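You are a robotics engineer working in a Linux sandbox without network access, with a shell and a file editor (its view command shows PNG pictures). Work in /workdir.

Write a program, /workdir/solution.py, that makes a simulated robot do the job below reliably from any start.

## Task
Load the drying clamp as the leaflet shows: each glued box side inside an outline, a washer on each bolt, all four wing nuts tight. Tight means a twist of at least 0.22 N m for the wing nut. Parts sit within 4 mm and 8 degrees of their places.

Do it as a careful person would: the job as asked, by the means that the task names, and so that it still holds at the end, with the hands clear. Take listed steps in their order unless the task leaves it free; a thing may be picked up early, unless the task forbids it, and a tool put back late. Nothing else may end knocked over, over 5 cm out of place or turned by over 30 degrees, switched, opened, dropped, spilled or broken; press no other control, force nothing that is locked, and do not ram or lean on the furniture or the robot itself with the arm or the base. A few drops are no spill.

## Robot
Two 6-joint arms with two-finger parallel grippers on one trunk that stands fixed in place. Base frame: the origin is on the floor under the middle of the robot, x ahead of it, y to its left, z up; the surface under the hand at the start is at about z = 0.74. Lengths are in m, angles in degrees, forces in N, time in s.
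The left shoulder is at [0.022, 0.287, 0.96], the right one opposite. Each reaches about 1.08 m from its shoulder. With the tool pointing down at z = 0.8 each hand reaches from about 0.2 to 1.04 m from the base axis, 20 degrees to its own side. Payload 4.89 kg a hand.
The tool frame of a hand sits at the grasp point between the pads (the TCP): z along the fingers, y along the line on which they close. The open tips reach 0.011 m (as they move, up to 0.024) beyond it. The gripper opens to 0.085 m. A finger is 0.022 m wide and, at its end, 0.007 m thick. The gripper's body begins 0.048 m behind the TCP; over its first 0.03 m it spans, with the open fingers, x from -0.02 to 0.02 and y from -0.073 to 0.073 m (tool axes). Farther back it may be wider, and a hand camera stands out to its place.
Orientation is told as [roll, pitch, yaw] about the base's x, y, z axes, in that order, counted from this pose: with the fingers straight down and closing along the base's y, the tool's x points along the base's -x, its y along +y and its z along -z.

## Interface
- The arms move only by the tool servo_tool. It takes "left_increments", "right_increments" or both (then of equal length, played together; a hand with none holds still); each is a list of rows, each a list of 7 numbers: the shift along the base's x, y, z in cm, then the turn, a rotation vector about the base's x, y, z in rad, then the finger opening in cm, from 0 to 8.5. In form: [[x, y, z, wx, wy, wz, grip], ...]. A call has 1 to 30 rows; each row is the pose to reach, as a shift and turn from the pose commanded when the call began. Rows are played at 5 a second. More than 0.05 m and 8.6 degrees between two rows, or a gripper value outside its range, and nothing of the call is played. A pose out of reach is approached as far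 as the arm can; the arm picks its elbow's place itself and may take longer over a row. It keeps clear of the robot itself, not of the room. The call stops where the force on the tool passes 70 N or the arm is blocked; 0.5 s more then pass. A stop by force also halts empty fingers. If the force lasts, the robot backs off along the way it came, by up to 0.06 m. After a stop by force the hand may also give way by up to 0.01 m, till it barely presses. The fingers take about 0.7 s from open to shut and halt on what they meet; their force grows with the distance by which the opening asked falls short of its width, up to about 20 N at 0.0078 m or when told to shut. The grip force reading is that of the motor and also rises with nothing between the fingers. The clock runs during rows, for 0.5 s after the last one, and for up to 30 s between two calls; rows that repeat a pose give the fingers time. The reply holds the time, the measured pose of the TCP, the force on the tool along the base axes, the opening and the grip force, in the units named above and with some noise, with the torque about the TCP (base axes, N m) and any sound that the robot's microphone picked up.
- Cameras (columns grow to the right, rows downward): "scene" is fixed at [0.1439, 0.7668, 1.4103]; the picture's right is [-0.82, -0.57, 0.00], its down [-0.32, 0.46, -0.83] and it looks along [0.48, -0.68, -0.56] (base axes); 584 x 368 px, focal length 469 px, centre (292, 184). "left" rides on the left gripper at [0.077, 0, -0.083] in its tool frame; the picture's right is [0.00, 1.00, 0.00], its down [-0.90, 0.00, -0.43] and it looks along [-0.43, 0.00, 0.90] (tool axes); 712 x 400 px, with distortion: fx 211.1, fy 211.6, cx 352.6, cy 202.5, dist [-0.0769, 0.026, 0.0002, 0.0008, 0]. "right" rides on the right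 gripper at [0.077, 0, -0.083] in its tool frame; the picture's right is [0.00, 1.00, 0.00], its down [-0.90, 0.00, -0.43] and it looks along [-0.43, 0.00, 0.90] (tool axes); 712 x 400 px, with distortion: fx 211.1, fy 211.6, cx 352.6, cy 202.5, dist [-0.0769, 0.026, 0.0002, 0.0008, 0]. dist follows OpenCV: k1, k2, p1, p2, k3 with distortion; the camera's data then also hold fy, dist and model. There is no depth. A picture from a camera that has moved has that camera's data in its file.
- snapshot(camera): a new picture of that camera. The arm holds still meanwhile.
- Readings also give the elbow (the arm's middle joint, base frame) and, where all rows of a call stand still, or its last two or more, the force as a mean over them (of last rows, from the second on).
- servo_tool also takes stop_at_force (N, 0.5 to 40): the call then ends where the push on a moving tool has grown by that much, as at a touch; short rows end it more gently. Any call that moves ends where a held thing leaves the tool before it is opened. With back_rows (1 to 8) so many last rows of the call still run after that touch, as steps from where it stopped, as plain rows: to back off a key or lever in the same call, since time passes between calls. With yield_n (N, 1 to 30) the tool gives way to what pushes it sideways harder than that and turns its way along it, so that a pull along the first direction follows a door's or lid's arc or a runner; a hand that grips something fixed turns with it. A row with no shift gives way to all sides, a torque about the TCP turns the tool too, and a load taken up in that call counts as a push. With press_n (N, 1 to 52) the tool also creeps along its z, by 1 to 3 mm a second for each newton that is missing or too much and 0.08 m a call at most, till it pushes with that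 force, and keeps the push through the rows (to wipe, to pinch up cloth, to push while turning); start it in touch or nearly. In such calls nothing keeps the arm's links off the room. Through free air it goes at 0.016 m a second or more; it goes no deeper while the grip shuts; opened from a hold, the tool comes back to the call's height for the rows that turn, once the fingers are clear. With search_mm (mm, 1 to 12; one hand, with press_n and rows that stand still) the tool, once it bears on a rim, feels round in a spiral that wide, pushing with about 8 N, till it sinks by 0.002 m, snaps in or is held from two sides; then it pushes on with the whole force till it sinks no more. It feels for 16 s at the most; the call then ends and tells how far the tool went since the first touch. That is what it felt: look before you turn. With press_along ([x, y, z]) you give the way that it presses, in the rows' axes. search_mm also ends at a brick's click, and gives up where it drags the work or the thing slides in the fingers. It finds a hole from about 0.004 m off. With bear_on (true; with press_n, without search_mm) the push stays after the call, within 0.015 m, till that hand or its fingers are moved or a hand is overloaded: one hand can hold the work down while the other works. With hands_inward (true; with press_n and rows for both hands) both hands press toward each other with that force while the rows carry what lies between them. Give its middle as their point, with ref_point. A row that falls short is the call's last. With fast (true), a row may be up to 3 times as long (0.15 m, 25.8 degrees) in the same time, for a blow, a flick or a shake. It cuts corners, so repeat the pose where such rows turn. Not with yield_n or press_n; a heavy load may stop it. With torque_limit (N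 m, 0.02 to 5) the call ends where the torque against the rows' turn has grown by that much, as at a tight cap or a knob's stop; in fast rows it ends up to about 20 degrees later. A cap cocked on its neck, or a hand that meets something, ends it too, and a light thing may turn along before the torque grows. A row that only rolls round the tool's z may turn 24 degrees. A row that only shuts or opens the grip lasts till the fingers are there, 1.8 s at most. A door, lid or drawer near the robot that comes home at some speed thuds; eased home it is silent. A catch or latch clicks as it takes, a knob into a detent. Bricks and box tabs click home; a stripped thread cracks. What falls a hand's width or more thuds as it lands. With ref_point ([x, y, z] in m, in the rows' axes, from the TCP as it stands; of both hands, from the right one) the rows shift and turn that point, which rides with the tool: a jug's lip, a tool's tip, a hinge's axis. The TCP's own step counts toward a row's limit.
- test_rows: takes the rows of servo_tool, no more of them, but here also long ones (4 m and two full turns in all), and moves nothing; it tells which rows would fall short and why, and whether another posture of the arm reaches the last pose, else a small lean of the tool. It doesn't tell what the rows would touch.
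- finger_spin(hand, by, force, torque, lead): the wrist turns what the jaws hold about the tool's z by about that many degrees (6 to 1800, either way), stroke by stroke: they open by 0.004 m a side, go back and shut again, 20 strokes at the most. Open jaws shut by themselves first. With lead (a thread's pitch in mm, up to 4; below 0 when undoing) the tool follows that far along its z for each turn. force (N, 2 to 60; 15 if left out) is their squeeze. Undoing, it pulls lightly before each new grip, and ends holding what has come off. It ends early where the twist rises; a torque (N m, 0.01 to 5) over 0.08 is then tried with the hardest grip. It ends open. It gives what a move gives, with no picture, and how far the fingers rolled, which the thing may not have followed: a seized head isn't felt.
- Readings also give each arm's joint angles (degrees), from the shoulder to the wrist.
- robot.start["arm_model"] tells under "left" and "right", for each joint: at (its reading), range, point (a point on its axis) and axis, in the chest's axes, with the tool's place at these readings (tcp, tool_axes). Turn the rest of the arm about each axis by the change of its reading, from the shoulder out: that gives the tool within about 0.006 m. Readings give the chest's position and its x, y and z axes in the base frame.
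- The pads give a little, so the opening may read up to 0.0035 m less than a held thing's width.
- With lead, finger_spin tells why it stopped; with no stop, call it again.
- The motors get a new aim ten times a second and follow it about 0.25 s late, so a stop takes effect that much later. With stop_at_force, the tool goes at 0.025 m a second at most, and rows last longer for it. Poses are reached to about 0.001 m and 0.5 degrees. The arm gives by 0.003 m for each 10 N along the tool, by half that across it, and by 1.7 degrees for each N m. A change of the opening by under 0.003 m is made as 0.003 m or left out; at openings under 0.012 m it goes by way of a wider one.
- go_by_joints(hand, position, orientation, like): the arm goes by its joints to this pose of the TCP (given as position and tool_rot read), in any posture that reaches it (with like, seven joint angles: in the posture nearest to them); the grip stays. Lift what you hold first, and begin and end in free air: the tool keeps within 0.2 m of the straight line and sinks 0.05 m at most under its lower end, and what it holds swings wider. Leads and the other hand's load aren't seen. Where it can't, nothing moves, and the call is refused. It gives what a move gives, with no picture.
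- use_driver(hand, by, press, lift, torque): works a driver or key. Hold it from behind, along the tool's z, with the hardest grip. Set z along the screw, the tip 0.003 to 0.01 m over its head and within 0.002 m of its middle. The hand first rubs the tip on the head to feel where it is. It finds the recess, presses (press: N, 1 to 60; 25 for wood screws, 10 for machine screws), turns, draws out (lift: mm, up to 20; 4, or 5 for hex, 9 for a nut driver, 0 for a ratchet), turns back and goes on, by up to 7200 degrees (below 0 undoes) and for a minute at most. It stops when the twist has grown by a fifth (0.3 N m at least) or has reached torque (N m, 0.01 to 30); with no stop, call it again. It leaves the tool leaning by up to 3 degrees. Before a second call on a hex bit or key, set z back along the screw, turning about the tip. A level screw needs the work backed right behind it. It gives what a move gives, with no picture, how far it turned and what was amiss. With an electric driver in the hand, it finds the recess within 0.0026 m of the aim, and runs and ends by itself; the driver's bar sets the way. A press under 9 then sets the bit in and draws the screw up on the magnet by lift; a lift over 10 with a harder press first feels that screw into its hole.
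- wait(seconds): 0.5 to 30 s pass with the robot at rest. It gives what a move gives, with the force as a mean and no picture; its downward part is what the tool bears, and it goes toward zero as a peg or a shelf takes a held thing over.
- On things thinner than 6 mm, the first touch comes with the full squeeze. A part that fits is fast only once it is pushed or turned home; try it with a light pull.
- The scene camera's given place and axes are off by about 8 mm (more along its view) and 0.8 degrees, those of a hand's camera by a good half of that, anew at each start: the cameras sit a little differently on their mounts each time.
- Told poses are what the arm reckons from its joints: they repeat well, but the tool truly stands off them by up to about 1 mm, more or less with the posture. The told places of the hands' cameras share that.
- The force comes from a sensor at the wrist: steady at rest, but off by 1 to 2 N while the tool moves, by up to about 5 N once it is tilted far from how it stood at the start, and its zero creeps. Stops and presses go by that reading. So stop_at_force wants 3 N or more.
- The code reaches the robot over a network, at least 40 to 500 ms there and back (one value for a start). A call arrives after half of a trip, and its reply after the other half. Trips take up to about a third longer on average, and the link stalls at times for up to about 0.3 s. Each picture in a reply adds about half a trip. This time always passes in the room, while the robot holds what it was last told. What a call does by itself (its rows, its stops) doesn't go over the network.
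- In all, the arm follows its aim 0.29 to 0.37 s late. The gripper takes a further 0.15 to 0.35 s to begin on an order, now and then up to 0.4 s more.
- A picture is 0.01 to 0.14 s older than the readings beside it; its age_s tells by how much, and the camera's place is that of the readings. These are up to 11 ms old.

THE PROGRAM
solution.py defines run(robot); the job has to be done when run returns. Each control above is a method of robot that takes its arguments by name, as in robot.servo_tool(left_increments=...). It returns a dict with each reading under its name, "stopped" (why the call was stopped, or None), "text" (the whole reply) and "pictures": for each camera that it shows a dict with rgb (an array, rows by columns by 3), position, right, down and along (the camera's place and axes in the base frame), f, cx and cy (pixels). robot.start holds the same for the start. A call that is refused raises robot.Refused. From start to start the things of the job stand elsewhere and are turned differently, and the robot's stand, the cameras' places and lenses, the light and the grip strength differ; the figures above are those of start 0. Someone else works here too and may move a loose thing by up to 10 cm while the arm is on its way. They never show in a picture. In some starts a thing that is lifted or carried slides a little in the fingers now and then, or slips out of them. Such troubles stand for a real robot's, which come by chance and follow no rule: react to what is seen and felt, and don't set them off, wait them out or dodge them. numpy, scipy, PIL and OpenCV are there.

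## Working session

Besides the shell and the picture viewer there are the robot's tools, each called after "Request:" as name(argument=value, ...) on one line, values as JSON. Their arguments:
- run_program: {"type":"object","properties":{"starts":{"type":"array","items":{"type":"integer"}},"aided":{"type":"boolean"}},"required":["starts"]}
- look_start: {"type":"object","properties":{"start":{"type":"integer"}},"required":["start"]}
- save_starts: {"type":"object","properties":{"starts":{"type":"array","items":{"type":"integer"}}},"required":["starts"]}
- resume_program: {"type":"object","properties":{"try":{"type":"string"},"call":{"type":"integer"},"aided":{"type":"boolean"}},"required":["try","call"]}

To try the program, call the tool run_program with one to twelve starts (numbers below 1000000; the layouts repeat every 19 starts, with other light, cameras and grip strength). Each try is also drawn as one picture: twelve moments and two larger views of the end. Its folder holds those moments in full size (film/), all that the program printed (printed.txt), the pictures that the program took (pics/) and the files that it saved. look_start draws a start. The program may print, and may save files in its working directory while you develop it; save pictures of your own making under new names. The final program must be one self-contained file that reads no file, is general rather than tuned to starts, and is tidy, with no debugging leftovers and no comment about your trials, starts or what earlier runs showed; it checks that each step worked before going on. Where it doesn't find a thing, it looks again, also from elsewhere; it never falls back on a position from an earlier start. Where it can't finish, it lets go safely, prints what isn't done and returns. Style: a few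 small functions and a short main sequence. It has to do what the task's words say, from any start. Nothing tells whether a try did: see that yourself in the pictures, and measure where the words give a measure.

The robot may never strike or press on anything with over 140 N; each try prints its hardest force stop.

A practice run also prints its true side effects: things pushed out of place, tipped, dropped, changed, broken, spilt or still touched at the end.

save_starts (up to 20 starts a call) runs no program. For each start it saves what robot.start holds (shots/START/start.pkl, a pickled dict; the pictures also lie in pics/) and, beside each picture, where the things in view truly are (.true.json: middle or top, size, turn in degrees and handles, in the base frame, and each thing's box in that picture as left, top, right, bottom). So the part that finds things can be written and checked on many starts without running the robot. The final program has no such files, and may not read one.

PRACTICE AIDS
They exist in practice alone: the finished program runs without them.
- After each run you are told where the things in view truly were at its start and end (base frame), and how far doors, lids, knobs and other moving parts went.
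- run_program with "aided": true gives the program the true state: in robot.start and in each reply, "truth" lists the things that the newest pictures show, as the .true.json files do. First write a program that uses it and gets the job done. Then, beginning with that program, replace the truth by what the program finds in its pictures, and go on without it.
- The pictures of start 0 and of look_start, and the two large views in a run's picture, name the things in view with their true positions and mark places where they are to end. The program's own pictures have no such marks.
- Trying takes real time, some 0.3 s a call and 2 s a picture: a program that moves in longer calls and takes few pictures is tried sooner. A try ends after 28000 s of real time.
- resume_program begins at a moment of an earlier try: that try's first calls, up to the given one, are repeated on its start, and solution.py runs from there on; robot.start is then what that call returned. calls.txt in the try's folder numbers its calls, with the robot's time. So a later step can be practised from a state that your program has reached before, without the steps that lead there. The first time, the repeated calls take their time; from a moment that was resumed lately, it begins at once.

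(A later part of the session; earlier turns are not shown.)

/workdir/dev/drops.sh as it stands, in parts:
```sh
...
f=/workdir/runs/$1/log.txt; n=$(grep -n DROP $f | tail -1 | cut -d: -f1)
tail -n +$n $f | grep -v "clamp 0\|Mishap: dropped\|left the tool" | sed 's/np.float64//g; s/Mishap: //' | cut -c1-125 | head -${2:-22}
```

Request:
run_program(starts=[68,70,71,72,73,74,76,81,83,85,86,94])

```text
start 68: the program ran to its end; ended at 2099 s after 950 calls; force stops 0; side effects: none; picture: runs/025_start68/film.png
truly, at the start (base frame, m): drying clamp base middle [0.712, -0.002, 0.788], turned -163.0 degrees; glued box side middle [0.651, -0.19, 0.752], turned -90.0 degrees; glued box side middle [0.541, -0.174, 0.752], turned -108.0 degrees; white caul middle [0.771, 0.416, 0.754], turned -104.0 degrees; glued box side middle [0.651, -0.278, 0.752], turned -90.0 degrees; glued box side middle [0.556, -0.278, 0.752], turned -90.0 degrees; white caul middle [0.603, 0.34, 0.754], turned -90.0 degrees; glued box side middle [0.684, -0.428, 0.751], turned 26.0 degrees; glued box side middle [0.579, -0.438, 0.75], turned -28.0 degrees; white caul middle [0.771, -0.22, 0.754], turned -90.0 degrees; beech batten middle [0.763, 0.22, 0.755], turned -90.0 degrees; beech batten middle [0.763, 0.164, 0.755], turned -90.0 degrees; washer middle [0.748, -0.34, 0.755], turned -90.0 degrees; washer middle [0.748, -0.392, 0.755], turned -90.0 degrees; washer middle [0.803, -0.34, 0.755], turned -90.0 degrees; washer middle [0.803, -0.392, 0.755], turned -90.0 degrees
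truly, at the end (base frame, m): drying clamp base middle [0.71, 0.0, 0.788], turned -163.0 degrees; glued box side middle [0.665, -0.015, 0.778], turned 18.0 degrees; white caul middle [0.711, 0.001, 0.81], turned -162.0 degrees; glued box side middle [0.665, -0.014, 0.76], turned 17.0 degrees; white caul middle [0.711, 0.001, 0.792], turned -162.0 degrees; glued box side middle [0.666, -0.014, 0.795], turned 19.0 degrees; white caul middle [0.711, 0.0, 0.774], turned 18.0 degrees; beech batten middle [0.756, 0.015, 0.816], turned -162.0 degrees; beech batten middle [0.665, -0.013, 0.816], turned -162.0 degrees; washer middle [0.771, -0.034, 0.826], turned 8.0 degrees; washer middle [0.679, -0.063, 0.826], turned 6.0 degrees; washer middle [0.74, 0.063, 0.826], turned 7.0 degrees; washer middle [0.649, 0.034, 0.826], turned 7.0 degrees; wing nut middle [0.741, 0.063, 0.838], turned 14.0 degrees; wing nut middle [0.649, 0.034, 0.838], turned 102.0 degrees; wing nut middle [0.771, -0.034, 0.838], turned 12.0 degrees
The clamp is loaded; its nuts bear 0.39, 0.41, 0.38, 0.63 N m.

start 70: the program ran to its end; ended at 2767 s after 1240 calls; force stops 0; side effects: none; picture: runs/025_start70/film.png
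truly, at the start (base frame, m): drying clamp base middle [0.616, -0.021, 0.788], turned -159.0 degrees; glued box side middle [0.579, -0.271, 0.752], turned -171.0 degrees; glued box side middle [0.501, -0.248, 0.752], turned -93.0 degrees; white caul middle [0.713, 0.29, 0.754], turned -90.0 degrees; glued box side middle [0.575, -0.364, 0.752], turned -173.0 degrees; glued box side middle [0.496, -0.336, 0.752], turned -93.0 degrees; white caul middle [0.511, 0.333, 0.754], turned -36.0 degrees; glued box side middle [0.596, -0.465, 0.752], turned 105.0 degrees; glued box side middle [0.494, -0.475, 0.752], turned 146.0 degrees; white caul middle [0.714, -0.289, 0.754], turned -93.0 degrees; beech batten middle [0.713, 0.17, 0.755], turned -90.0 degrees; beech batten middle [0.713, 0.114, 0.755], turned -90.0 degrees; washer middle [0.685, -0.408, 0.755], turned -93.0 degrees; washer middle [0.682, -0.46, 0.755], turned -93.0 degrees; washer middle [0.74, -0.411, 0.755], turned -93.0 degrees; washer middle [0.737, -0.463, 0.755], turned -93.0 degrees
truly, at the end (base frame, m): drying clamp base middle [0.611, -0.019, 0.788], turned -158.0 degrees; glued box side middle [0.567, -0.037, 0.795], turned 22.0 degrees; glued box side middle [0.567, -0.036, 0.76], turned 21.0 degrees; white caul middle [0.611, -0.019, 0.774], turned -159.0 degrees; glued box side middle [0.566, -0.037, 0.778], turned 22.0 degrees; white caul middle [0.61, -0.02, 0.81], turned -158.0 degrees; white caul middle [0.611, -0.019, 0.792], turned 22.0 degrees; beech batten middle [0.654, -0.001, 0.816], turned -159.0 degrees; beech batten middle [0.566, -0.036, 0.816], turned -158.0 degrees; washer middle [0.674, -0.049, 0.826], turned -152.0 degrees; washer middle [0.584, -0.084, 0.826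], turned -152.0 degrees; washer middle [0.636, 0.046, 0.826], turned 8.0 degrees; washer middle [0.547, 0.01, 0.826], turned 9.0 degrees; wing nut middle [0.674, -0.048, 0.838], turned 43.0 degrees; wing nut middle [0.636, 0.046, 0.838], turned 7.0 degrees; wing nut middle [0.547, 0.011, 0.837], turned 57.0 degrees
Mishap: the fingers lost a wing nut on its bolt.
Mishap: the fingers lost a wing nut on its bolt.
Mishap: the fingers lost a wing nut on its bolt.
Mishap: the fingers lost a wing nut on its bolt.
Mishap: the fingers lost a wing nut on its bolt.
Mishap: the fingers lost a wing nut on its bolt.
Mishap: the fingers lost a wing nut on its bolt.
Mishap: the fingers lost a wing nut on its bolt.
Mishap: the fingers lost a wing nut on its bolt.
Mishap: the fingers lost a wing nut on its bolt.
Mishap: the fingers lost a wing nut on its bolt.
Mishap: the fingers lost a wing nut on its bolt.
Mishap: the fingers lost a wing nut on its bolt.
Mishap: the fingers lost a wing nut on its bolt.
The clamp is loaded; its nuts bear 0.45, 0.31, 0.71, 0.42 N m.

start 71: the program ran to its end; ended at 3028 s after 1374 calls; force stops 0; side effects: none; picture: runs/025_start71/film.png
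truly, at the start (base frame, m): drying clamp base middle [0.763, -0.014, 0.788], turned -36.0 degrees; glued box side middle [0.751, -0.19, 0.752], turned -90.0 degrees; glued box side middle [0.656, -0.19, 0.752], turned -90.0 degrees; white caul middle [0.944, 0.389, 0.754], turned 116.0 degrees; glued box side middle [0.751, -0.278, 0.752], turned -90.0 degrees; glued box side middle [0.656, -0.278, 0.752], turned -90.0 degrees; white caul middle [0.651, 0.382, 0.754], turned 12.0 degrees; glued box side middle [0.73, -0.381, 0.752], turned -179.0 degrees; glued box side middle [0.631, -0.397, 0.752], turned -47.0 degrees; white caul middle [0.871, -0.22, 0.754], turned -90.0 degrees; beech batten middle [0.863, 0.22, 0.755], turned -90.0 degrees; beech batten middle [0.863, 0.164, 0.755], turned -90.0 degrees; washer middle [0.848, -0.34, 0.755], turned -90.0 degrees; washer middle [0.848, -0.392, 0.755], turned -90.0 degrees; washer middle [0.903, -0.34, 0.755], turned -90.0 degrees; washer middle [0.903, -0.392, 0.755], turned -90.0 degrees
truly, at the end (base frame, m): drying clamp base middle [0.755, -0.015, 0.788], turned -36.0 degrees; white caul middle [0.755, -0.015, 0.792], turned 144.0 degrees; white caul middle [0.755, -0.017, 0.809], turned 144.0 degrees; white caul middle [0.756, -0.015, 0.774], turned -36.0 degrees; beech batten middle [0.716, 0.012, 0.816], turned -36.0 degrees; beech batten middle [0.794, -0.045, 0.816], turned -36.0 degrees; washer middle [0.747, 0.054, 0.826], turned -46.0 degrees; washer middle [0.687, -0.028, 0.826], turned -47.0 degrees; washer middle [0.824, -0.003, 0.826], turned -47.0 degrees; washer middle [0.764, -0.085, 0.826], turned -46.0 degrees; wing nut middle [0.824, -0.002, 0.837], turned 70.0 degrees; wing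 nut middle [0.764, -0.085, 0.837], turned -25.0 degrees; wing nut middle [0.747, 0.054, 0.837], turned -164.0 degrees; wing nut middle [0.686, -0.028, 0.837], turned 136.0 degrees; small yellow t-shirt middle [0.619, 0.737, 0.772], its own corners (two of the hem, then the upper outer ends) [[0.528, 0.707, 0.746], [0.615, 0.698, 0.742], [0.694, 0.666, 0.743], [0.587, 0.832, 0.741]], the middle of its top edge [0.708, 0.783, 0.747], 23% lying open
Mishap: a box side is not where it was.
Mishap: the fingers lost a wing nut on its bolt.
Mishap: the fingers lost a wing nut on its bolt.
Mishap: the fingers lost a wing nut on its bolt.
Mishap: the fingers lost a wing nut on its bolt.
Mishap: the fingers lost a wing nut on its bolt.
Mishap: the fingers lost a wing nut on its bolt.
Mishap: the fingers lost a wing nut on its bolt.
Mishap: the fingers lost a wing nut on its bolt.
Mishap: the fingers lost a wing nut on its bolt.
Mishap: the fingers lost a wing nut on its bolt.
Mishap: the fingers lost a wing nut on its bolt.
Mishap: the fingers lost a wing nut on its bolt.
Mishap: the fingers lost a wing nut on its bolt.
The clamp is loaded; its nuts bear 0.36, 0.68, 0.84, 0.81 N m.

start 72: the program ran to its end; ended at 2336 s after 1104 calls; force stops 0; side effects: none; picture: runs/025_start72/film.png
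truly, at the start (base frame, m): drying clamp base middle [0.751, 0.018, 0.788], turned 175.0 degrees; glued box side middle [0.698, -0.169, 0.752], turned -118.0 degrees; glued box side middle [0.593, -0.15, 0.752], turned 125.0 degrees; white caul middle [0.851, 0.405, 0.754], turned -47.0 degrees; glued box side middle [0.701, -0.278, 0.752], turned -90.0 degrees; glued box side middle [0.606, -0.278, 0.752], turned -90.0 degrees; white caul middle [0.601, 0.366, 0.754], turned -145.0 degrees; glued box side middle [0.701, -0.366, 0.752], turned -90.0 degrees; glued box side middle [0.55, -0.402, 0.75], turned 7.0 degrees; white caul middle [0.821, -0.22, 0.754], turned -90.0 degrees; beech batten middle [0.813, 0.22, 0.755], turned -90.0 degrees; beech batten middle [0.813, 0.164, 0.755], turned -90.0 degrees; washer middle [0.798, -0.34, 0.755], turned -90.0 degrees; washer middle [0.798, -0.392, 0.755], turned -90.0 degrees; washer middle [0.853, -0.34, 0.755], turned -90.0 degrees; washer middle [0.853, -0.392, 0.755], turned -90.0 degrees
truly, at the end (base frame, m): drying clamp base middle [0.737, 0.013, 0.788], turned 167.0 degrees; white caul middle [0.737, 0.013, 0.792], turned 167.0 degrees; glued box side middle [0.691, 0.024, 0.76], turned -14.0 degrees; white caul middle [0.738, 0.012, 0.81], turned 167.0 degrees; white caul middle [0.738, 0.013, 0.774], turned -13.0 degrees; beech batten middle [0.69, 0.024, 0.816], turned 166.0 degrees; beech batten middle [0.784, 0.002, 0.817], turned 167.0 degrees; washer middle [0.773, -0.048, 0.826], turned -23.0 degrees; washer middle [0.68, -0.026, 0.826], turned -24.0 degrees; washer middle [0.796, 0.051, 0.827], turned -25.0 degrees; washer middle [0.703, 0.074, 0.826], turned -23.0 degrees; wing nut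 middle [0.679, -0.025, 0.838], turned 57.0 degrees; wing nut middle [0.772, -0.047, 0.838], turned 13.0 degrees; wing nut middle [0.796, 0.052, 0.838], turned 66.0 degrees; wing nut middle [0.702, 0.074, 0.838], turned 112.0 degrees; small yellow t-shirt middle [0.569, 0.737, 0.772], its own corners (two of the hem, then the upper outer ends) [[0.478, 0.707, 0.746], [0.565, 0.698, 0.742], [0.644, 0.666, 0.743], [0.537, 0.832, 0.741]], the middle of its top edge [0.658, 0.783, 0.747], 23% lying open
Mishap: a wing nut is not where it was.
Mishap: the fingers lost a wing nut on its bolt.
Mishap: the fingers lost a wing nut on its bolt.
Mishap: the fingers lost a wing nut on its bolt.
Mishap: the fingers lost a wing nut on its bolt.
Mishap: the fingers lost a wing nut on its bolt.
Mishap: the fingers lost a wing nut on its bolt.
Mishap: the fingers lost a wing nut on its bolt.
Mishap: the fingers lost a wing nut on its bolt.
Mishap: the fingers lost a wing nut on its bolt.
Mishap: the fingers lost a wing nut on its bolt.
Mishap: the fingers lost a wing nut on its bolt.
Mishap: the fingers lost a wing nut on its bolt.
Mishap: the fingers lost a wing nut on its bolt.
Not done: the fingers lost a wing nut on its bolt. Of 15 parts 15 are

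start 73: the program ran to its end; ended at 2342 s after 1122 calls; force stops 0; side effects: none; picture: runs/025_start73/film.png
truly, at the start (base frame, m): drying clamp base middle [0.728, 0.014, 0.788], turned 5.0 degrees; glued box side middle [0.701, -0.19, 0.752], turned -90.0 degrees; glued box side middle [0.606, -0.19, 0.752], turned -90.0 degrees; white caul middle [0.873, 0.342, 0.754], turned -168.0 degrees; glued box side middle [0.701, -0.278, 0.752], turned -90.0 degrees; glued box side middle [0.509, -0.404, 0.746], turned 168.0 degrees; white caul middle [0.564, 0.337, 0.754], turned 52.0 degrees; glued box side middle [0.691, -0.428, 0.751], turned 21.0 degrees; glued box side middle [0.606, -0.366, 0.752], turned -90.0 degrees; white caul middle [0.821, -0.22, 0.754], turned -90.0 degrees; beech batten middle [0.813, 0.22, 0.755], turned -90.0 degrees; beech batten middle [0.813, 0.164, 0.755], turned -90.0 degrees; washer middle [0.798, -0.34, 0.755], turned -90.0 degrees; washer middle [0.798, -0.392, 0.755], turned -90.0 degrees; washer middle [0.853, -0.34, 0.755], turned -90.0 degrees; washer middle [0.853, -0.392, 0.755], turned -90.0 degrees
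truly, at the end (base frame, m): drying clamp base middle [0.726, 0.016, 0.788], turned 5.0 degrees; glued box side middle [0.679, 0.011, 0.777], turned 5.0 degrees; white caul middle [0.726, 0.017, 0.792], turned -175.0 degrees; white caul middle [0.726, 0.017, 0.809], turned 5.0 degrees; glued box side middle [0.678, 0.012, 0.795], turned -175.0 degrees; glued box side middle [0.678, 0.012, 0.76], turned 5.0 degrees; white caul middle [0.727, 0.016, 0.774], turned 5.0 degrees; beech batten middle [0.773, 0.022, 0.816], turned -175.0 degrees; beech batten middle [0.679, 0.013, 0.816], turned -174.0 degrees; washer middle [0.779, -0.03, 0.826], turned -3.0 degrees; washer middle [0.683, -0.039, 0.826], turned -24.0 degrees; washer middle [0.769, 0.072, 0.825], turned -7.0 degrees; washer middle [0.674, 0.062, 0.826], turned -15.0 degrees; wing nut middle [0.674, 0.062, 0.837], turned 173.0 degrees; wing nut middle [0.769, 0.072, 0.837], turned -87.0 degrees; wing nut middle [0.683, -0.039, 0.838], turned -10.0 degrees
Mishap: the left arm was stopped: stopped in row 6 (left hand): the he
Mishap: the left arm was stopped: stopped in row 5 (left hand): the he
Mishap: a box side has been knocked out of its outline.
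Mishap: no caul was found that can be picked up.
Mishap: the fingers lost a wing nut on its bolt.
The clamp is loaded; its nuts bear 0.57, 0.64, 0.56, 0.30 N m.

start 74: the program ran to its end; ended at 2624 s after 1136 calls; force stops 0; side effects: none; picture: runs/025_start74/film.png
truly, at the start (base frame, m): drying clamp base middle [0.688, -0.061, 0.788], turned 169.0 degrees; glued box side middle [0.701, -0.24, 0.752], turned -90.0 degrees; glued box side middle [0.606, -0.24, 0.752], turned -90.0 degrees; white caul middle [0.867, 0.358, 0.754], turned -56.0 degrees; glued box side middle [0.701, -0.328, 0.752], turned -90.0 degrees; glued box side middle [0.606, -0.328, 0.752], turned -90.0 degrees; white caul middle [0.586, 0.338, 0.754], turned -21.0 degrees; glued box side middle [0.726, -0.444, 0.752], turned 38.0 degrees; glued box side middle [0.607, -0.453, 0.752], turned 179.0 degrees; white caul middle [0.821, -0.27, 0.754], turned -90.0 degrees; beech batten middle [0.813, 0.17, 0.755], turned -90.0 degrees; beech batten middle [0.785, 0.045, 0.749], turned 62.0 degrees; washer middle [0.798, -0.39, 0.755], turned -90.0 degrees; washer middle [0.798, -0.442, 0.755], turned -90.0 degrees; washer middle [0.853, -0.39, 0.755], turned -90.0 degrees; washer middle [0.853, -0.442, 0.755], turned -90.0 degrees
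truly, at the end (base frame, m): drying clamp base middle [0.687, -0.062, 0.788], turned 169.0 degrees; white caul middle [0.688, -0.063, 0.792], turned 169.0 degrees; white caul middle [0.687, -0.063, 0.81], turned 169.0 degrees; white caul middle [0.687, -0.062, 0.774], turned -11.0 degrees; beech batten middle [0.64, -0.053, 0.816], turned 169.0 degrees; beech batten middle [0.734, -0.072, 0.816], turned -11.0 degrees; washer middle [0.725, -0.122, 0.826], turned -21.0 degrees; washer middle [0.631, -0.104, 0.826], turned -22.0 degrees; washer middle [0.65, -0.003, 0.826], turned -21.0 degrees; wing nut middle [0.63, -0.103, 0.837], turned -45.0 degrees; wing nut middle [0.649, -0.003, 0.837], turned 25.0 degrees; wing nut middle [0.744, -0.021, 0.838], turned 37.0 degrees; wing nut middle [0.724, -0.121, 0.838], turned -70.0 degrees; small yellow t-shirt middle [0.569, 0.687, 0.772], its own corners (two of the hem, then the upper outer ends) [[0.478, 0.657, 0.746], [0.565, 0.648, 0.742], [0.644, 0.616, 0.743], [0.537, 0.782, 0.741]], the middle of its top edge [0.658, 0.733, 0.747], 23% lying open; panel board middle [0.728, -0.328, 0.747], turned -90.0 degrees
Mishap: the left arm was stopped: stopped in row 8 (left hand): the he
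Mishap: the left arm was stopped: stopped in row 7 (left hand): the he
Mishap: no wing nut was found that can be picked up.
Mishap: the fingers lost a wing nut on its bolt.
Mishap: the fingers lost a wing nut on its bolt.
Mishap: the fingers lost a wing nut on its bolt.
Mishap: the fingers lost a wing nut on its bolt.
The clamp is loaded; its nuts bear 0.37, 0.34, 0.46, 0.37 N m.

start 76: the program ran to its end; ended at 2491 s after 1136 calls; force stops 0; side effects: none; picture: runs/025_start76/film.png
truly, at the start (base frame, m): drying clamp base middle [0.678, 0.011, 0.788], turned -180.0 degrees; glued box side middle [0.655, -0.161, 0.752], turned -10.0 degrees; glued box side middle [0.575, -0.361, 0.752], turned -157.0 degrees; white caul middle [0.797, 0.398, 0.754], turned 33.0 degrees; glued box side middle [0.651, -0.278, 0.752], turned -90.0 degrees; glued box side middle [0.556, -0.278, 0.752], turned -90.0 degrees; white caul middle [0.603, 0.34, 0.754], turned -90.0 degrees; glued box side middle [0.666, -0.385, 0.752], turned 88.0 degrees; glued box side middle [0.499, -0.437, 0.749], turned 2.0 degrees; white caul middle [0.771, -0.22, 0.754], turned -90.0 degrees; beech batten middle [0.763, 0.22, 0.755], turned -90.0 degrees; beech batten middle [0.763, 0.164, 0.755], turned -90.0 degrees; washer middle [0.748, -0.34, 0.755], turned -90.0 degrees; washer middle [0.748, -0.392, 0.755], turned -90.0 degrees; washer middle [0.803, -0.34, 0.755], turned -90.0 degrees; washer middle [0.803, -0.392, 0.755], turned -90.0 degrees
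truly, at the end (base frame, m): drying clamp base middle [0.674, 0.015, 0.788], turned 178.0 degrees; glued box side middle [0.625, 0.016, 0.796], turned -2.0 degrees; white caul middle [0.674, 0.015, 0.81], turned -2.0 degrees; glued box side middle [0.626, 0.016, 0.76], turned -2.0 degrees; white caul middle [0.673, 0.015, 0.792], turned 178.0 degrees; white caul middle [0.674, 0.016, 0.774], turned -2.0 degrees; beech batten middle [0.721, 0.015, 0.816], turned 178.0 degrees; beech batten middle [0.625, 0.017, 0.816], turned 178.0 degrees; washer middle [0.72, -0.037, 0.826], turned -12.0 degrees; washer middle [0.624, -0.033, 0.826], turned -14.0 degrees; washer middle [0.723, 0.065, 0.826], turned -13.0 degrees; washer middle [0.627, 0.068, 0.826], turned -12.0 degrees; wing nut middle [0.624, -0.034, 0.838], turned -178.0 degrees; wing nut middle [0.724, 0.064, 0.838], turned 111.0 degrees; wing nut middle [0.72, -0.037, 0.838], turned -54.0 degrees; wing nut middle [0.628, 0.068, 0.838], turned 178.0 degrees
Mishap: the fingers missed a wing nut.
Mishap: a wing nut prises the fingers open.
Mishap: the fingers lost a wing nut on its bolt.
Mishap: a wing nut prises the fingers open.
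Mishap: the fingers lost a wing nut on its bolt.
Mishap: the fingers lost a wing nut on its bolt.
The clamp is loaded; its nuts bear 0.38, 0.39, 0.36, 0.39 N m.

start 81: the program ran to its end; ended at 2735 s after 1158 calls; force stops 0; side effects: none; picture: runs/025_start81/film.png
truly, at the start (base frame, m): drying clamp base middle [0.722, -0.009, 0.788], turned -88.0 degrees; glued box side middle [0.65, -0.163, 0.752], turned -12.0 degrees; glued box side middle [0.549, -0.161, 0.752], turned -177.0 degrees; white caul middle [0.804, 0.4, 0.754], turned -5.0 degrees; glued box side middle [0.645, -0.333, 0.752], turned -94.0 degrees; glued box side middle [0.448, -0.43, 0.746], turned -102.0 degrees; white caul middle [0.566, 0.344, 0.754], turned -14.0 degrees; glued box side middle [0.658, -0.417, 0.752], turned -119.0 degrees; glued box side middle [0.556, -0.431, 0.75], turned 166.0 degrees; white caul middle [0.771, -0.22, 0.754], turned -90.0 degrees; beech batten middle [0.763, 0.22, 0.755], turned -90.0 degrees; beech batten middle [0.763, 0.164, 0.755], turned -90.0 degrees; washer middle [0.748, -0.34, 0.755], turned -90.0 degrees; washer middle [0.748, -0.392, 0.755], turned -90.0 degrees; washer middle [0.803, -0.34, 0.755], turned -90.0 degrees; washer middle [0.803, -0.392, 0.755], turned -90.0 degrees
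truly, at the end (base frame, m): drying clamp base middle [0.721, -0.008, 0.788], turned -88.0 degrees; white caul middle [0.722, -0.008, 0.81], turned -88.0 degrees; white caul middle [0.722, -0.008, 0.792], turned -89.0 degrees; white caul middle [0.722, -0.007, 0.774], turned -88.0 degrees; beech batten middle [0.72, 0.04, 0.817], turned -88.0 degrees; beech batten middle [0.722, -0.056, 0.816], turned -88.0 degrees; washer middle [0.774, -0.055, 0.826], turned -80.0 degrees; washer middle [0.672, -0.057, 0.826], turned -79.0 degrees; washer middle [0.771, 0.042, 0.827], turned -79.0 degrees; washer middle [0.669, 0.038, 0.827], turned -80.0 degrees; wing nut middle [0.671, -0.057, 0.838], turned 76.0 degrees; wing nut middle [0.771, 0.042, 0.838], turned 111.0 degrees; wing nut middle [0.773, -0.054, 0.838], turned 91.0 degrees; wing nut middle [0.669, 0.039, 0.838], turned 70.0 degrees; caul board middle [0.678, 0.282, 0.743], turned -90.0 degrees; panel board middle [0.678, -0.278, 0.747], turned -90.0 degrees
Mishap: the fingers missed a wing nut.
Mishap: the fingers met something beside a wing nut.
Mishap: the fingers missed a wing nut.
Mishap: no wing nut was found that can be picked up.
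Mishap: no wing nut was found that can be picked up.
Mishap: a wing nut is not seen down on its washer.
The clamp is loaded; its nuts bear 0.36, 0.44, 0.69, 0.31 N m.

start 83: the program ran to its end; ended at 2279 s after 1034 calls; force stops 0; side effects: none; picture: runs/025_start83/film.png
truly, at the start (base frame, m): drying clamp base middle [0.615, -0.058, 0.788], turned 179.0 degrees; glued box side middle [0.618, -0.193, 0.752], turned 5.0 degrees; glued box side middle [0.492, -0.213, 0.752], turned -84.0 degrees; white caul middle [0.767, 0.352, 0.754], turned 128.0 degrees; glued box side middle [0.576, -0.337, 0.752], turned -7.0 degrees; glued box side middle [0.492, -0.349, 0.752], turned -64.0 degrees; white caul middle [0.532, 0.333, 0.754], turned -44.0 degrees; glued box side middle [0.615, -0.478, 0.751], turned -141.0 degrees; glued box side middle [0.497, -0.487, 0.75], turned -103.0 degrees; white caul middle [0.721, -0.27, 0.754], turned -90.0 degrees; beech batten middle [0.713, 0.17, 0.755], turned -90.0 degrees; beech batten middle [0.695, 0.084, 0.753], turned -90.0 degrees; washer middle [0.698, -0.39, 0.755], turned -90.0 degrees; washer middle [0.698, -0.442, 0.755], turned -90.0 degrees; washer middle [0.753, -0.39, 0.755], turned -90.0 degrees; washer middle [0.753, -0.442, 0.755], turned -90.0 degrees
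truly, at the end (base frame, m): drying clamp base middle [0.615, -0.059, 0.788], turned 179.0 degrees; white caul middle [0.614, -0.058, 0.792], turned -2.0 degrees; white caul middle [0.614, -0.058, 0.809], turned 178.0 degrees; glued box side middle [0.566, -0.057, 0.795], turned -1.0 degrees; white caul middle [0.615, -0.058, 0.774], turned -1.0 degrees; beech batten middle [0.662, -0.059, 0.816], turned 178.0 degrees; beech batten middle [0.566, -0.056, 0.816], turned 179.0 degrees; washer middle [0.661, -0.111, 0.826], turned -11.0 degrees; washer middle [0.565, -0.108, 0.826], turned -13.0 degrees; washer middle [0.663, -0.009, 0.826], turned -13.0 degrees; washer middle [0.568, -0.006, 0.826], turned -28.0 degrees; wing nut middle [0.661, -0.111, 0.837], turned -149.0 degrees; wing nut middle [0.664, -0.009, 0.837], turned 136.0 degrees; wing nut middle [0.565, -0.108, 0.837], turned 54.0 degrees; wing nut middle [0.568, -0.006, 0.837], turned -43.0 degrees; panel board middle [0.628, -0.328, 0.747], turned -90.0 degrees
The clamp is loaded; its nuts bear 0.36, 0.51, 0.80, 0.72 N m.

start 85: the program ran to its end; ended at 2057 s after 1018 calls; force stops 0; side effects: none; picture: runs/025_start85/film.png
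truly, at the start (base frame, m): drying clamp base middle [0.725, -0.027, 0.788], turned 5.0 degrees; glued box side middle [0.748, -0.206, 0.752], turned -90.0 degrees; glued box side middle [0.653, -0.207, 0.752], turned -90.0 degrees; white caul middle [0.91, 0.407, 0.754], turned 65.0 degrees; glued box side middle [0.748, -0.294, 0.752], turned -90.0 degrees; glued box side middle [0.653, -0.295, 0.752], turned -90.0 degrees; white caul middle [0.626, 0.371, 0.754], turned 125.0 degrees; glued box side middle [0.775, -0.388, 0.752], turned -72.0 degrees; glued box side middle [0.487, -0.395, 0.746], turned -104.0 degrees; white caul middle [0.868, -0.236, 0.754], turned -90.0 degrees; beech batten middle [0.827, 0.18, 0.755], turned 41.0 degrees; beech batten middle [0.872, -0.001, 0.749], turned -176.0 degrees; washer middle [0.845, -0.356, 0.755], turned -90.0 degrees; washer middle [0.845, -0.408, 0.755], turned -90.0 degrees; washer middle [0.9, -0.356, 0.755], turned -90.0 degrees; washer middle [0.9, -0.408, 0.755], turned -90.0 degrees
truly, at the end (base frame, m): drying clamp base middle [0.724, -0.027, 0.788], turned 5.0 degrees; glued box side middle [0.676, -0.031, 0.778], turned 4.0 degrees; white caul middle [0.723, -0.027, 0.81], turned 4.0 degrees; glued box side middle [0.677, -0.031, 0.76], turned 4.0 degrees; white caul middle [0.723, -0.027, 0.792], turned 4.0 degrees; glued box side middle [0.676, -0.031, 0.796], turned 5.0 degrees; white caul middle [0.724, -0.027, 0.774], turned 5.0 degrees; beech batten middle [0.771, -0.023, 0.816], turned 5.0 degrees; beech batten middle [0.676, -0.03, 0.817], turned -176.0 degrees; washer middle [0.767, 0.028, 0.826], turned -6.0 degrees; washer middle [0.672, 0.02, 0.827], turned -5.0 degrees; washer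 middle [0.776, -0.073, 0.826], turned -5.0 degrees; washer middle [0.68, -0.081, 0.827], turned 7.0 degrees; wing nut middle [0.768, 0.028, 0.837], turned -5.0 degrees; wing nut middle [0.672, 0.02, 0.838], turned 123.0 degrees; wing nut middle [0.776, -0.074, 0.837], turned 13.0 degrees
Mishap: a box side is not where it was.
Mishap: no wing nut was found that can be picked up.
The clamp is loaded; its nuts bear 0.39, 0.57, 0.33, 0.57 N m.

start 86: the program ran to its end; ended at 2516 s after 1059 calls; force stops 0; side effects: none; picture: runs/025_start86/film.png
truly, at the start (base frame, m): drying clamp base middle [0.697, -0.012, 0.788], turned -87.0 degrees; glued box side middle [0.651, -0.163, 0.752], turned -118.0 degrees; glued box side middle [0.556, -0.19, 0.752], turned -90.0 degrees; white caul middle [0.759, 0.359, 0.754], turned -91.0 degrees; glued box side middle [0.651, -0.278, 0.752], turned -90.0 degrees; glued box side middle [0.569, -0.281, 0.752], turned 164.0 degrees; white caul middle [0.571, 0.398, 0.754], turned 77.0 degrees; glued box side middle [0.67, -0.422, 0.752], turned -55.0 degrees; glued box side middle [0.482, -0.393, 0.749], turned -39.0 degrees; white caul middle [0.771, -0.22, 0.754], turned -90.0 degrees; beech batten middle [0.763, 0.22, 0.755], turned -90.0 degrees; beech batten middle [0.763, 0.164, 0.755], turned -90.0 degrees; washer middle [0.748, -0.34, 0.755], turned -90.0 degrees; washer middle [0.748, -0.392, 0.755], turned -90.0 degrees; washer middle [0.803, -0.34, 0.755], turned -90.0 degrees; washer middle [0.803, -0.392, 0.755], turned -90.0 degrees
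truly, at the end (base frame, m): drying clamp base middle [0.695, -0.011, 0.788], turned -87.0 degrees; glued box side middle [0.698, -0.059, 0.76], turned -88.0 degrees; white caul middle [0.696, -0.012, 0.792], turned -88.0 degrees; white caul middle [0.696, -0.012, 0.81], turned 92.0 degrees; glued box side middle [0.698, -0.059, 0.795], turned -88.0 degrees; glued box side middle [0.698, -0.059, 0.777], turned -87.0 degrees; white caul middle [0.695, -0.011, 0.774], turned -87.0 degrees; beech batten middle [0.693, 0.036, 0.816], turned -88.0 degrees; beech batten middle [0.698, -0.059, 0.816], turned -87.0 degrees; washer middle [0.646, -0.062, 0.826], turned -58.0 degrees; washer middle [0.744, 0.039, 0.826], turned -79.0 degrees; washer middle [0.642, 0.034, 0.826], turned -79.0 degrees; wing nut middle [0.646, -0.061, 0.837], turned -6.0 degrees; wing nut middle [0.744, 0.039, 0.838], turned -56.0 degrees; wing nut middle [0.642, 0.034, 0.837], turned -111.0 degrees; wing nut middle [0.748, -0.057, 0.837], turned 64.0 degrees
Mishap: a box side is not where it was.
Mishap: the left arm was stopped: stopped in row 7 (left hand): the he
The clamp is loaded; its nuts bear 0.74, 0.47, 0.32, 0.46 N m.

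start 94: the program ran to its end; ended at 2008 s after 960 calls; force stops 0; side effects: none; picture: runs/025_start94/film.png
truly, at the start (base frame, m): drying clamp base middle [0.837, -0.02, 0.788], turned -90.0 degrees; glued box side middle [0.851, -0.19, 0.752], turned -90.0 degrees; glued box side middle [0.769, -0.167, 0.752], turned 173.0 degrees; white caul middle [0.981, 0.408, 0.754], turned -51.0 degrees; glued box side middle [0.851, -0.278, 0.752], turned -90.0 degrees; glued box side middle [0.756, -0.278, 0.752], turned -90.0 degrees; white caul middle [0.766, 0.4, 0.754], turned -56.0 degrees; glued box side middle [0.882, -0.397, 0.752], turned 137.0 degrees; glued box side middle [0.704, -0.404, 0.751], turned -130.0 degrees; white caul middle [0.971, -0.22, 0.754], turned -90.0 degrees; beech batten middle [0.954, 0.215, 0.755], turned -92.0 degrees; beech batten middle [0.952, 0.159, 0.755], turned -92.0 degrees; washer middle [0.948, -0.34, 0.755], turned -90.0 degrees; washer middle [0.948, -0.392, 0.755], turned -90.0 degrees; washer middle [1.003, -0.342, 0.755], turned -90.0 degrees; washer middle [1.003, -0.394, 0.755], turned -90.0 degrees
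truly, at the end (base frame, m): drying clamp base middle [0.835, -0.019, 0.788], turned -90.0 degrees; white caul middle [0.835, -0.02, 0.81], turned -91.0 degrees; white caul middle [0.835, -0.02, 0.774], turned -90.0 degrees; white caul middle [0.835, -0.019, 0.792], turned -90.0 degrees; beech batten middle [0.835, 0.029, 0.816], turned -90.0 degrees; beech batten middle [0.835, -0.068, 0.816], turned -90.0 degrees; washer middle [0.886, 0.028, 0.826], turned -83.0 degrees; washer middle [0.886, -0.068, 0.826], turned -83.0 degrees; washer middle [0.784, -0.067, 0.826], turned -67.0 degrees; washer middle [0.785, 0.029, 0.826], turned -81.0 degrees; wing nut middle [0.784, 0.029, 0.838], turned -20.0 degrees; wing nut middle [0.783, -0.067, 0.837], turned -40.0 degrees; wing nut middle [0.886, 0.028, 0.838], turned 39.0 degrees; wing nut middle [0.885, -0.068, 0.837], turned 105.0 degrees
The clamp is loaded; its nuts bear 0.38, 0.36, 0.49, 0.48 N m.
```

```bash
cd /workdir/runs; n=$(grep -n "fingers lost" 025_start72/log.txt | head -1 | cut -d: -f1); sed -n "$((n-12)),$((n+34))p" 025_start72/log.txt | sed 's/np.float64//g' | cut -c1-150
```

```text
#139 clamp 0.462 0.796 [0.2, 0.2] 0.6
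#139 twist 0.12 2 0.03 3.9 [1.6, -2.7, -0.3]
#139 twist 0.16 2 0.03 3.9 [0.8, -1.2, -0.3]
#139 twist 0.15 2 0.03 3.9 [3.0, 0.0, -0.4]
#139 twist 0.21 2 0.03 4.3 [4.6, -3.6, 0.0]
#139 twist 0.22 4.5 0.03 4.3 [4.1, -2.1, 0.7]
#139 twist 0.22 4.0 0.03 4.7 [2.9, -3.4, 0.9]
#139 twist 0.22 4.0 0.03 5.1 [6.2, -4.5, 0.4]
#139 twist 0.22 4.0 0.03 5.1 [6.8, -5.1, 0.3]
#139 twist 0.23 4.0 0.03 5.1 [7.5, -5.5, -0.3]
#139 twist 0.2 3.5 0.03 5.5 [6.1, -4.9, 0.2]
   [call 743 stopped: stopped in row 3 (left hand): the held thing left the tool; the commanded pose is now the measured one]
Mishap: the fingers lost a wing nut on its bolt.
#141 clamp 0.508 0.994 [0.6, 0.4] -0.4
#141 on bolt? [0.42, 0.22, 0.23, 0.25, 0.24, 0.23, 0.26, 0.27, 0.43] [0.177, -1.398, -0.583] 166.327
#141 tighten 0 make_tight
#142 clamp 0.476 0.787 [-0.2, 0.1] -0.0
#142 twist 0.32 2 0.03 4.3 [2.8, 1.5, -0.1]
#142 tighten 2 make_tight
#143 clamp 0.551 0.789 [-0.1, -0.0] -0.1
#143 twist 0.06 2 0.01 3.9 [-0.2, -0.1, 0.0]
#143 twist 0.06 2 0.01 3.9 [0.0, 0.1, -0.1]
#143 twist 0.06 2 0.01 3.9 [-0.4, -0.1, -0.3]
#143 twist 0.08 2 0.01 3.9 [-0.1, 0.1, 0.2]
#143 twist 0.07 6.0 0.01 3.9 [-0.1, 0.4, 0.2]
#143 twist 0.07 6.0 0.01 3.9 [-0.1, 0.6, -0.2]
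#143 twist 0.07 6.0 0.01 3.9 [-0.5, 0.2, -0.1]
#143 twist 0.11 6.0 0.01 3.9 [-1.9, 2.7, 0.2]
#143 twist 0.1 6.0 0.01 3.9 [1.3, 3.0, 0.0]
#143 twist 0.15 6.0 0.01 3.9 [0.7, 2.6, 0.1]
#143 twist 0.12 6.0 0.01 3.9 [-2.3, 2.6, 0.2]
#143 twist 0.13 6.0 0.01 3.9 [0.9, 3.0, 0.1]
#143 twist 0.16 6.0 0.01 3.9 [0.3, 3.6, 0.6]
#143 twist 0.13 6.0 0.01 3.9 [3.5, 1.0, -0.2]
#143 twist 0.11 6.0 0.01 3.9 [3.1, 1.1, -0.4]
#143 twist 0.15 6.0 0.01 3.9 [3.2, 1.2, 0.2]
#143 twist 0.15 6.0 0.01 3.9 [-0.2, 1.1, 0.1]
#143 twist 0.16 6.0 0.01 3.9 [2.8, 0.8, 0.1]
#143 twist 0.17 2 0.02 3.9 [2.5, 0.5, -0.2]
#143 twist 0.15 6.0 0.02 3.9 [2.4, 0.7, -0.4]
#143 twist 0.19 6.0 0.02 3.9 [2.5, 1.2, -0.7]
#143 twist 0.2 5.5 0.02 3.9 [2.8, 1.2, -0.5]
#143 twist 0.23 5.0 0.02 4.3 [2.9, 1.0, -0.5]
#143 twist 0.24 3.5 0.02 4.3 [2.9, 0.6, -0.3]
#143 twist 0.26 3.0 0.02 4.3 [0.2, 0.4, -0.1]
#143 twist 0.25 2.0 0.02 4.3 [-0.4, -0.5, -0.6]
#143 twist 0.24 2.5 0.02 4.3 [-0.5, 0.2, -0.4]
```

```bash
cd /workdir/runs; for d in 025_*; do echo "== $d"; grep "profile [0-3]" $d/log.txt | sed 's/.*profile//' | tr '\n' ' ' | sed 's/(0.0, /(/g; s/, /,/g' | cut -c1-300; echo; done
```

```text
== 025_start68
 0 [(0.1),(0.8,0.38)] 0.004  2 [(-0.02),(0.8,0.3),(3.1,0.42)] 0.004  1 [(-0.01),(0.9,0.33),(3.2,0.45)] 0.004  3 [(-0.04),(0.9,0.26),(2.7,0.38)] 0.004 

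== 025_start70
 0 [(-0.01),(1.0,0.37)] 0.004  2 [(0.05),(0.9,0.31),(2.9,0.38)] 0.004  1 [(-0.05),(1.3,-0.03),(2.8,-0.01),(4.3,0.08)] 0.004  3 [(-0.05),(0.7,0.18),(2.7,0.31),(4.2,0.34)] 0.004 

== 025_start71
 0 [(0.05),(0.7,0.43)] 0.004  2 [(-0.04),(1.4,0.05),(2.8,0.06),(4.3,0.1)] 0.004  1 [(0.02),(1.0,0.52)] 0.004  3 [(-0.07),(0.8,0.39)] 0.004 

== 025_start72

== 025_start73
 0 [(-0.03),(1.1,0.25),(2.5,0.56)] 0.005  2 [(-0.02),(0.8,0.33),(2.4,0.49)] 0.005  1 [(0.04),(0.9,0.39)] 0.004  3 [(-0.02),(0.9,0.24),(2.8,0.34),(4.1,0.36)] 0.004 

== 025_start74
 0 [(0.07),(1.0,0.25),(2.8,0.34),(4.2,0.34)] 0.005  2 [(0.03),(0.9,0.3),(2.9,0.39)] 0.005  1 [(0.08),(1.2,0.35),(2.7,0.36),(4.2,0.37)] 0.005  3 [(-0.05),(0.6,0.16),(2.7,0.37)] 0.005 

== 025_start76
 0 [(-0.05),(1.0,0.3),(2.5,0.39)] 0.005  2 [(-0.1),(1.0,0.21),(2.8,0.39)] 0.005  1 [(0.03),(1.2,0.18),(3.1,0.27),(4.5,0.15)] 0.004  3 [(-0.07),(0.9,0.21),(2.8,0.37)] 0.005 

== 025_start81
 0 [(0.26),(0.6,0.51)] 0.005  2 [(-0.11),(0.8,0.25),(2.8,0.33),(4.3,0.35)] 0.005  1 [(-0.06),(0.9,0.33),(2.7,0.38)] 0.005  3 [(-0.04),(0.8,0.34),(2.9,0.51)] 0.005 

== 025_start83
 0 [(0.04),(0.9,0.31),(3.3,0.37)] 0.004  2 [(0.05),(0.7,0.44)] 0.004  1 [(0.07),(1.0,0.43)] 0.004  3 [(-0.02),(0.6,0.25),(2.2,0.76)] 0.004 

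== 025_start85
 0 [(-0.01),(0.8,0.39)] 0.004  2 [(0.13),(0.9,0.33),(3.1,0.39)] 0.004  1 [(-0.02),(0.9,0.36),(2.1,0.55)] 0.004  3 [(-0.03),(1.0,0.34),(3.0,0.46)] 0.004 

== 025_start86
 0 [(0.1),(0.8,0.38)] 0.004  2 [(0.13),(0.6,0.45)] 0.004  1 [(-0.08),(0.6,0.23),(2.2,0.48)] 0.004  3 [(0.08),(0.9,0.31),(3.0,0.34),(4.5,0.34)] 0.004 

== 025_start94
 0 [(-0.06),(1.1,0.24),(2.8,0.44)] 0.004  2 [(0.28),(0.7,0.45)] 0.004  1 [(0.03),(0.7,0.33),(3.1,0.48)] 0.005  3 [(0.01),(1.3,0.32),(2.7,0.4)] 0.004 
```

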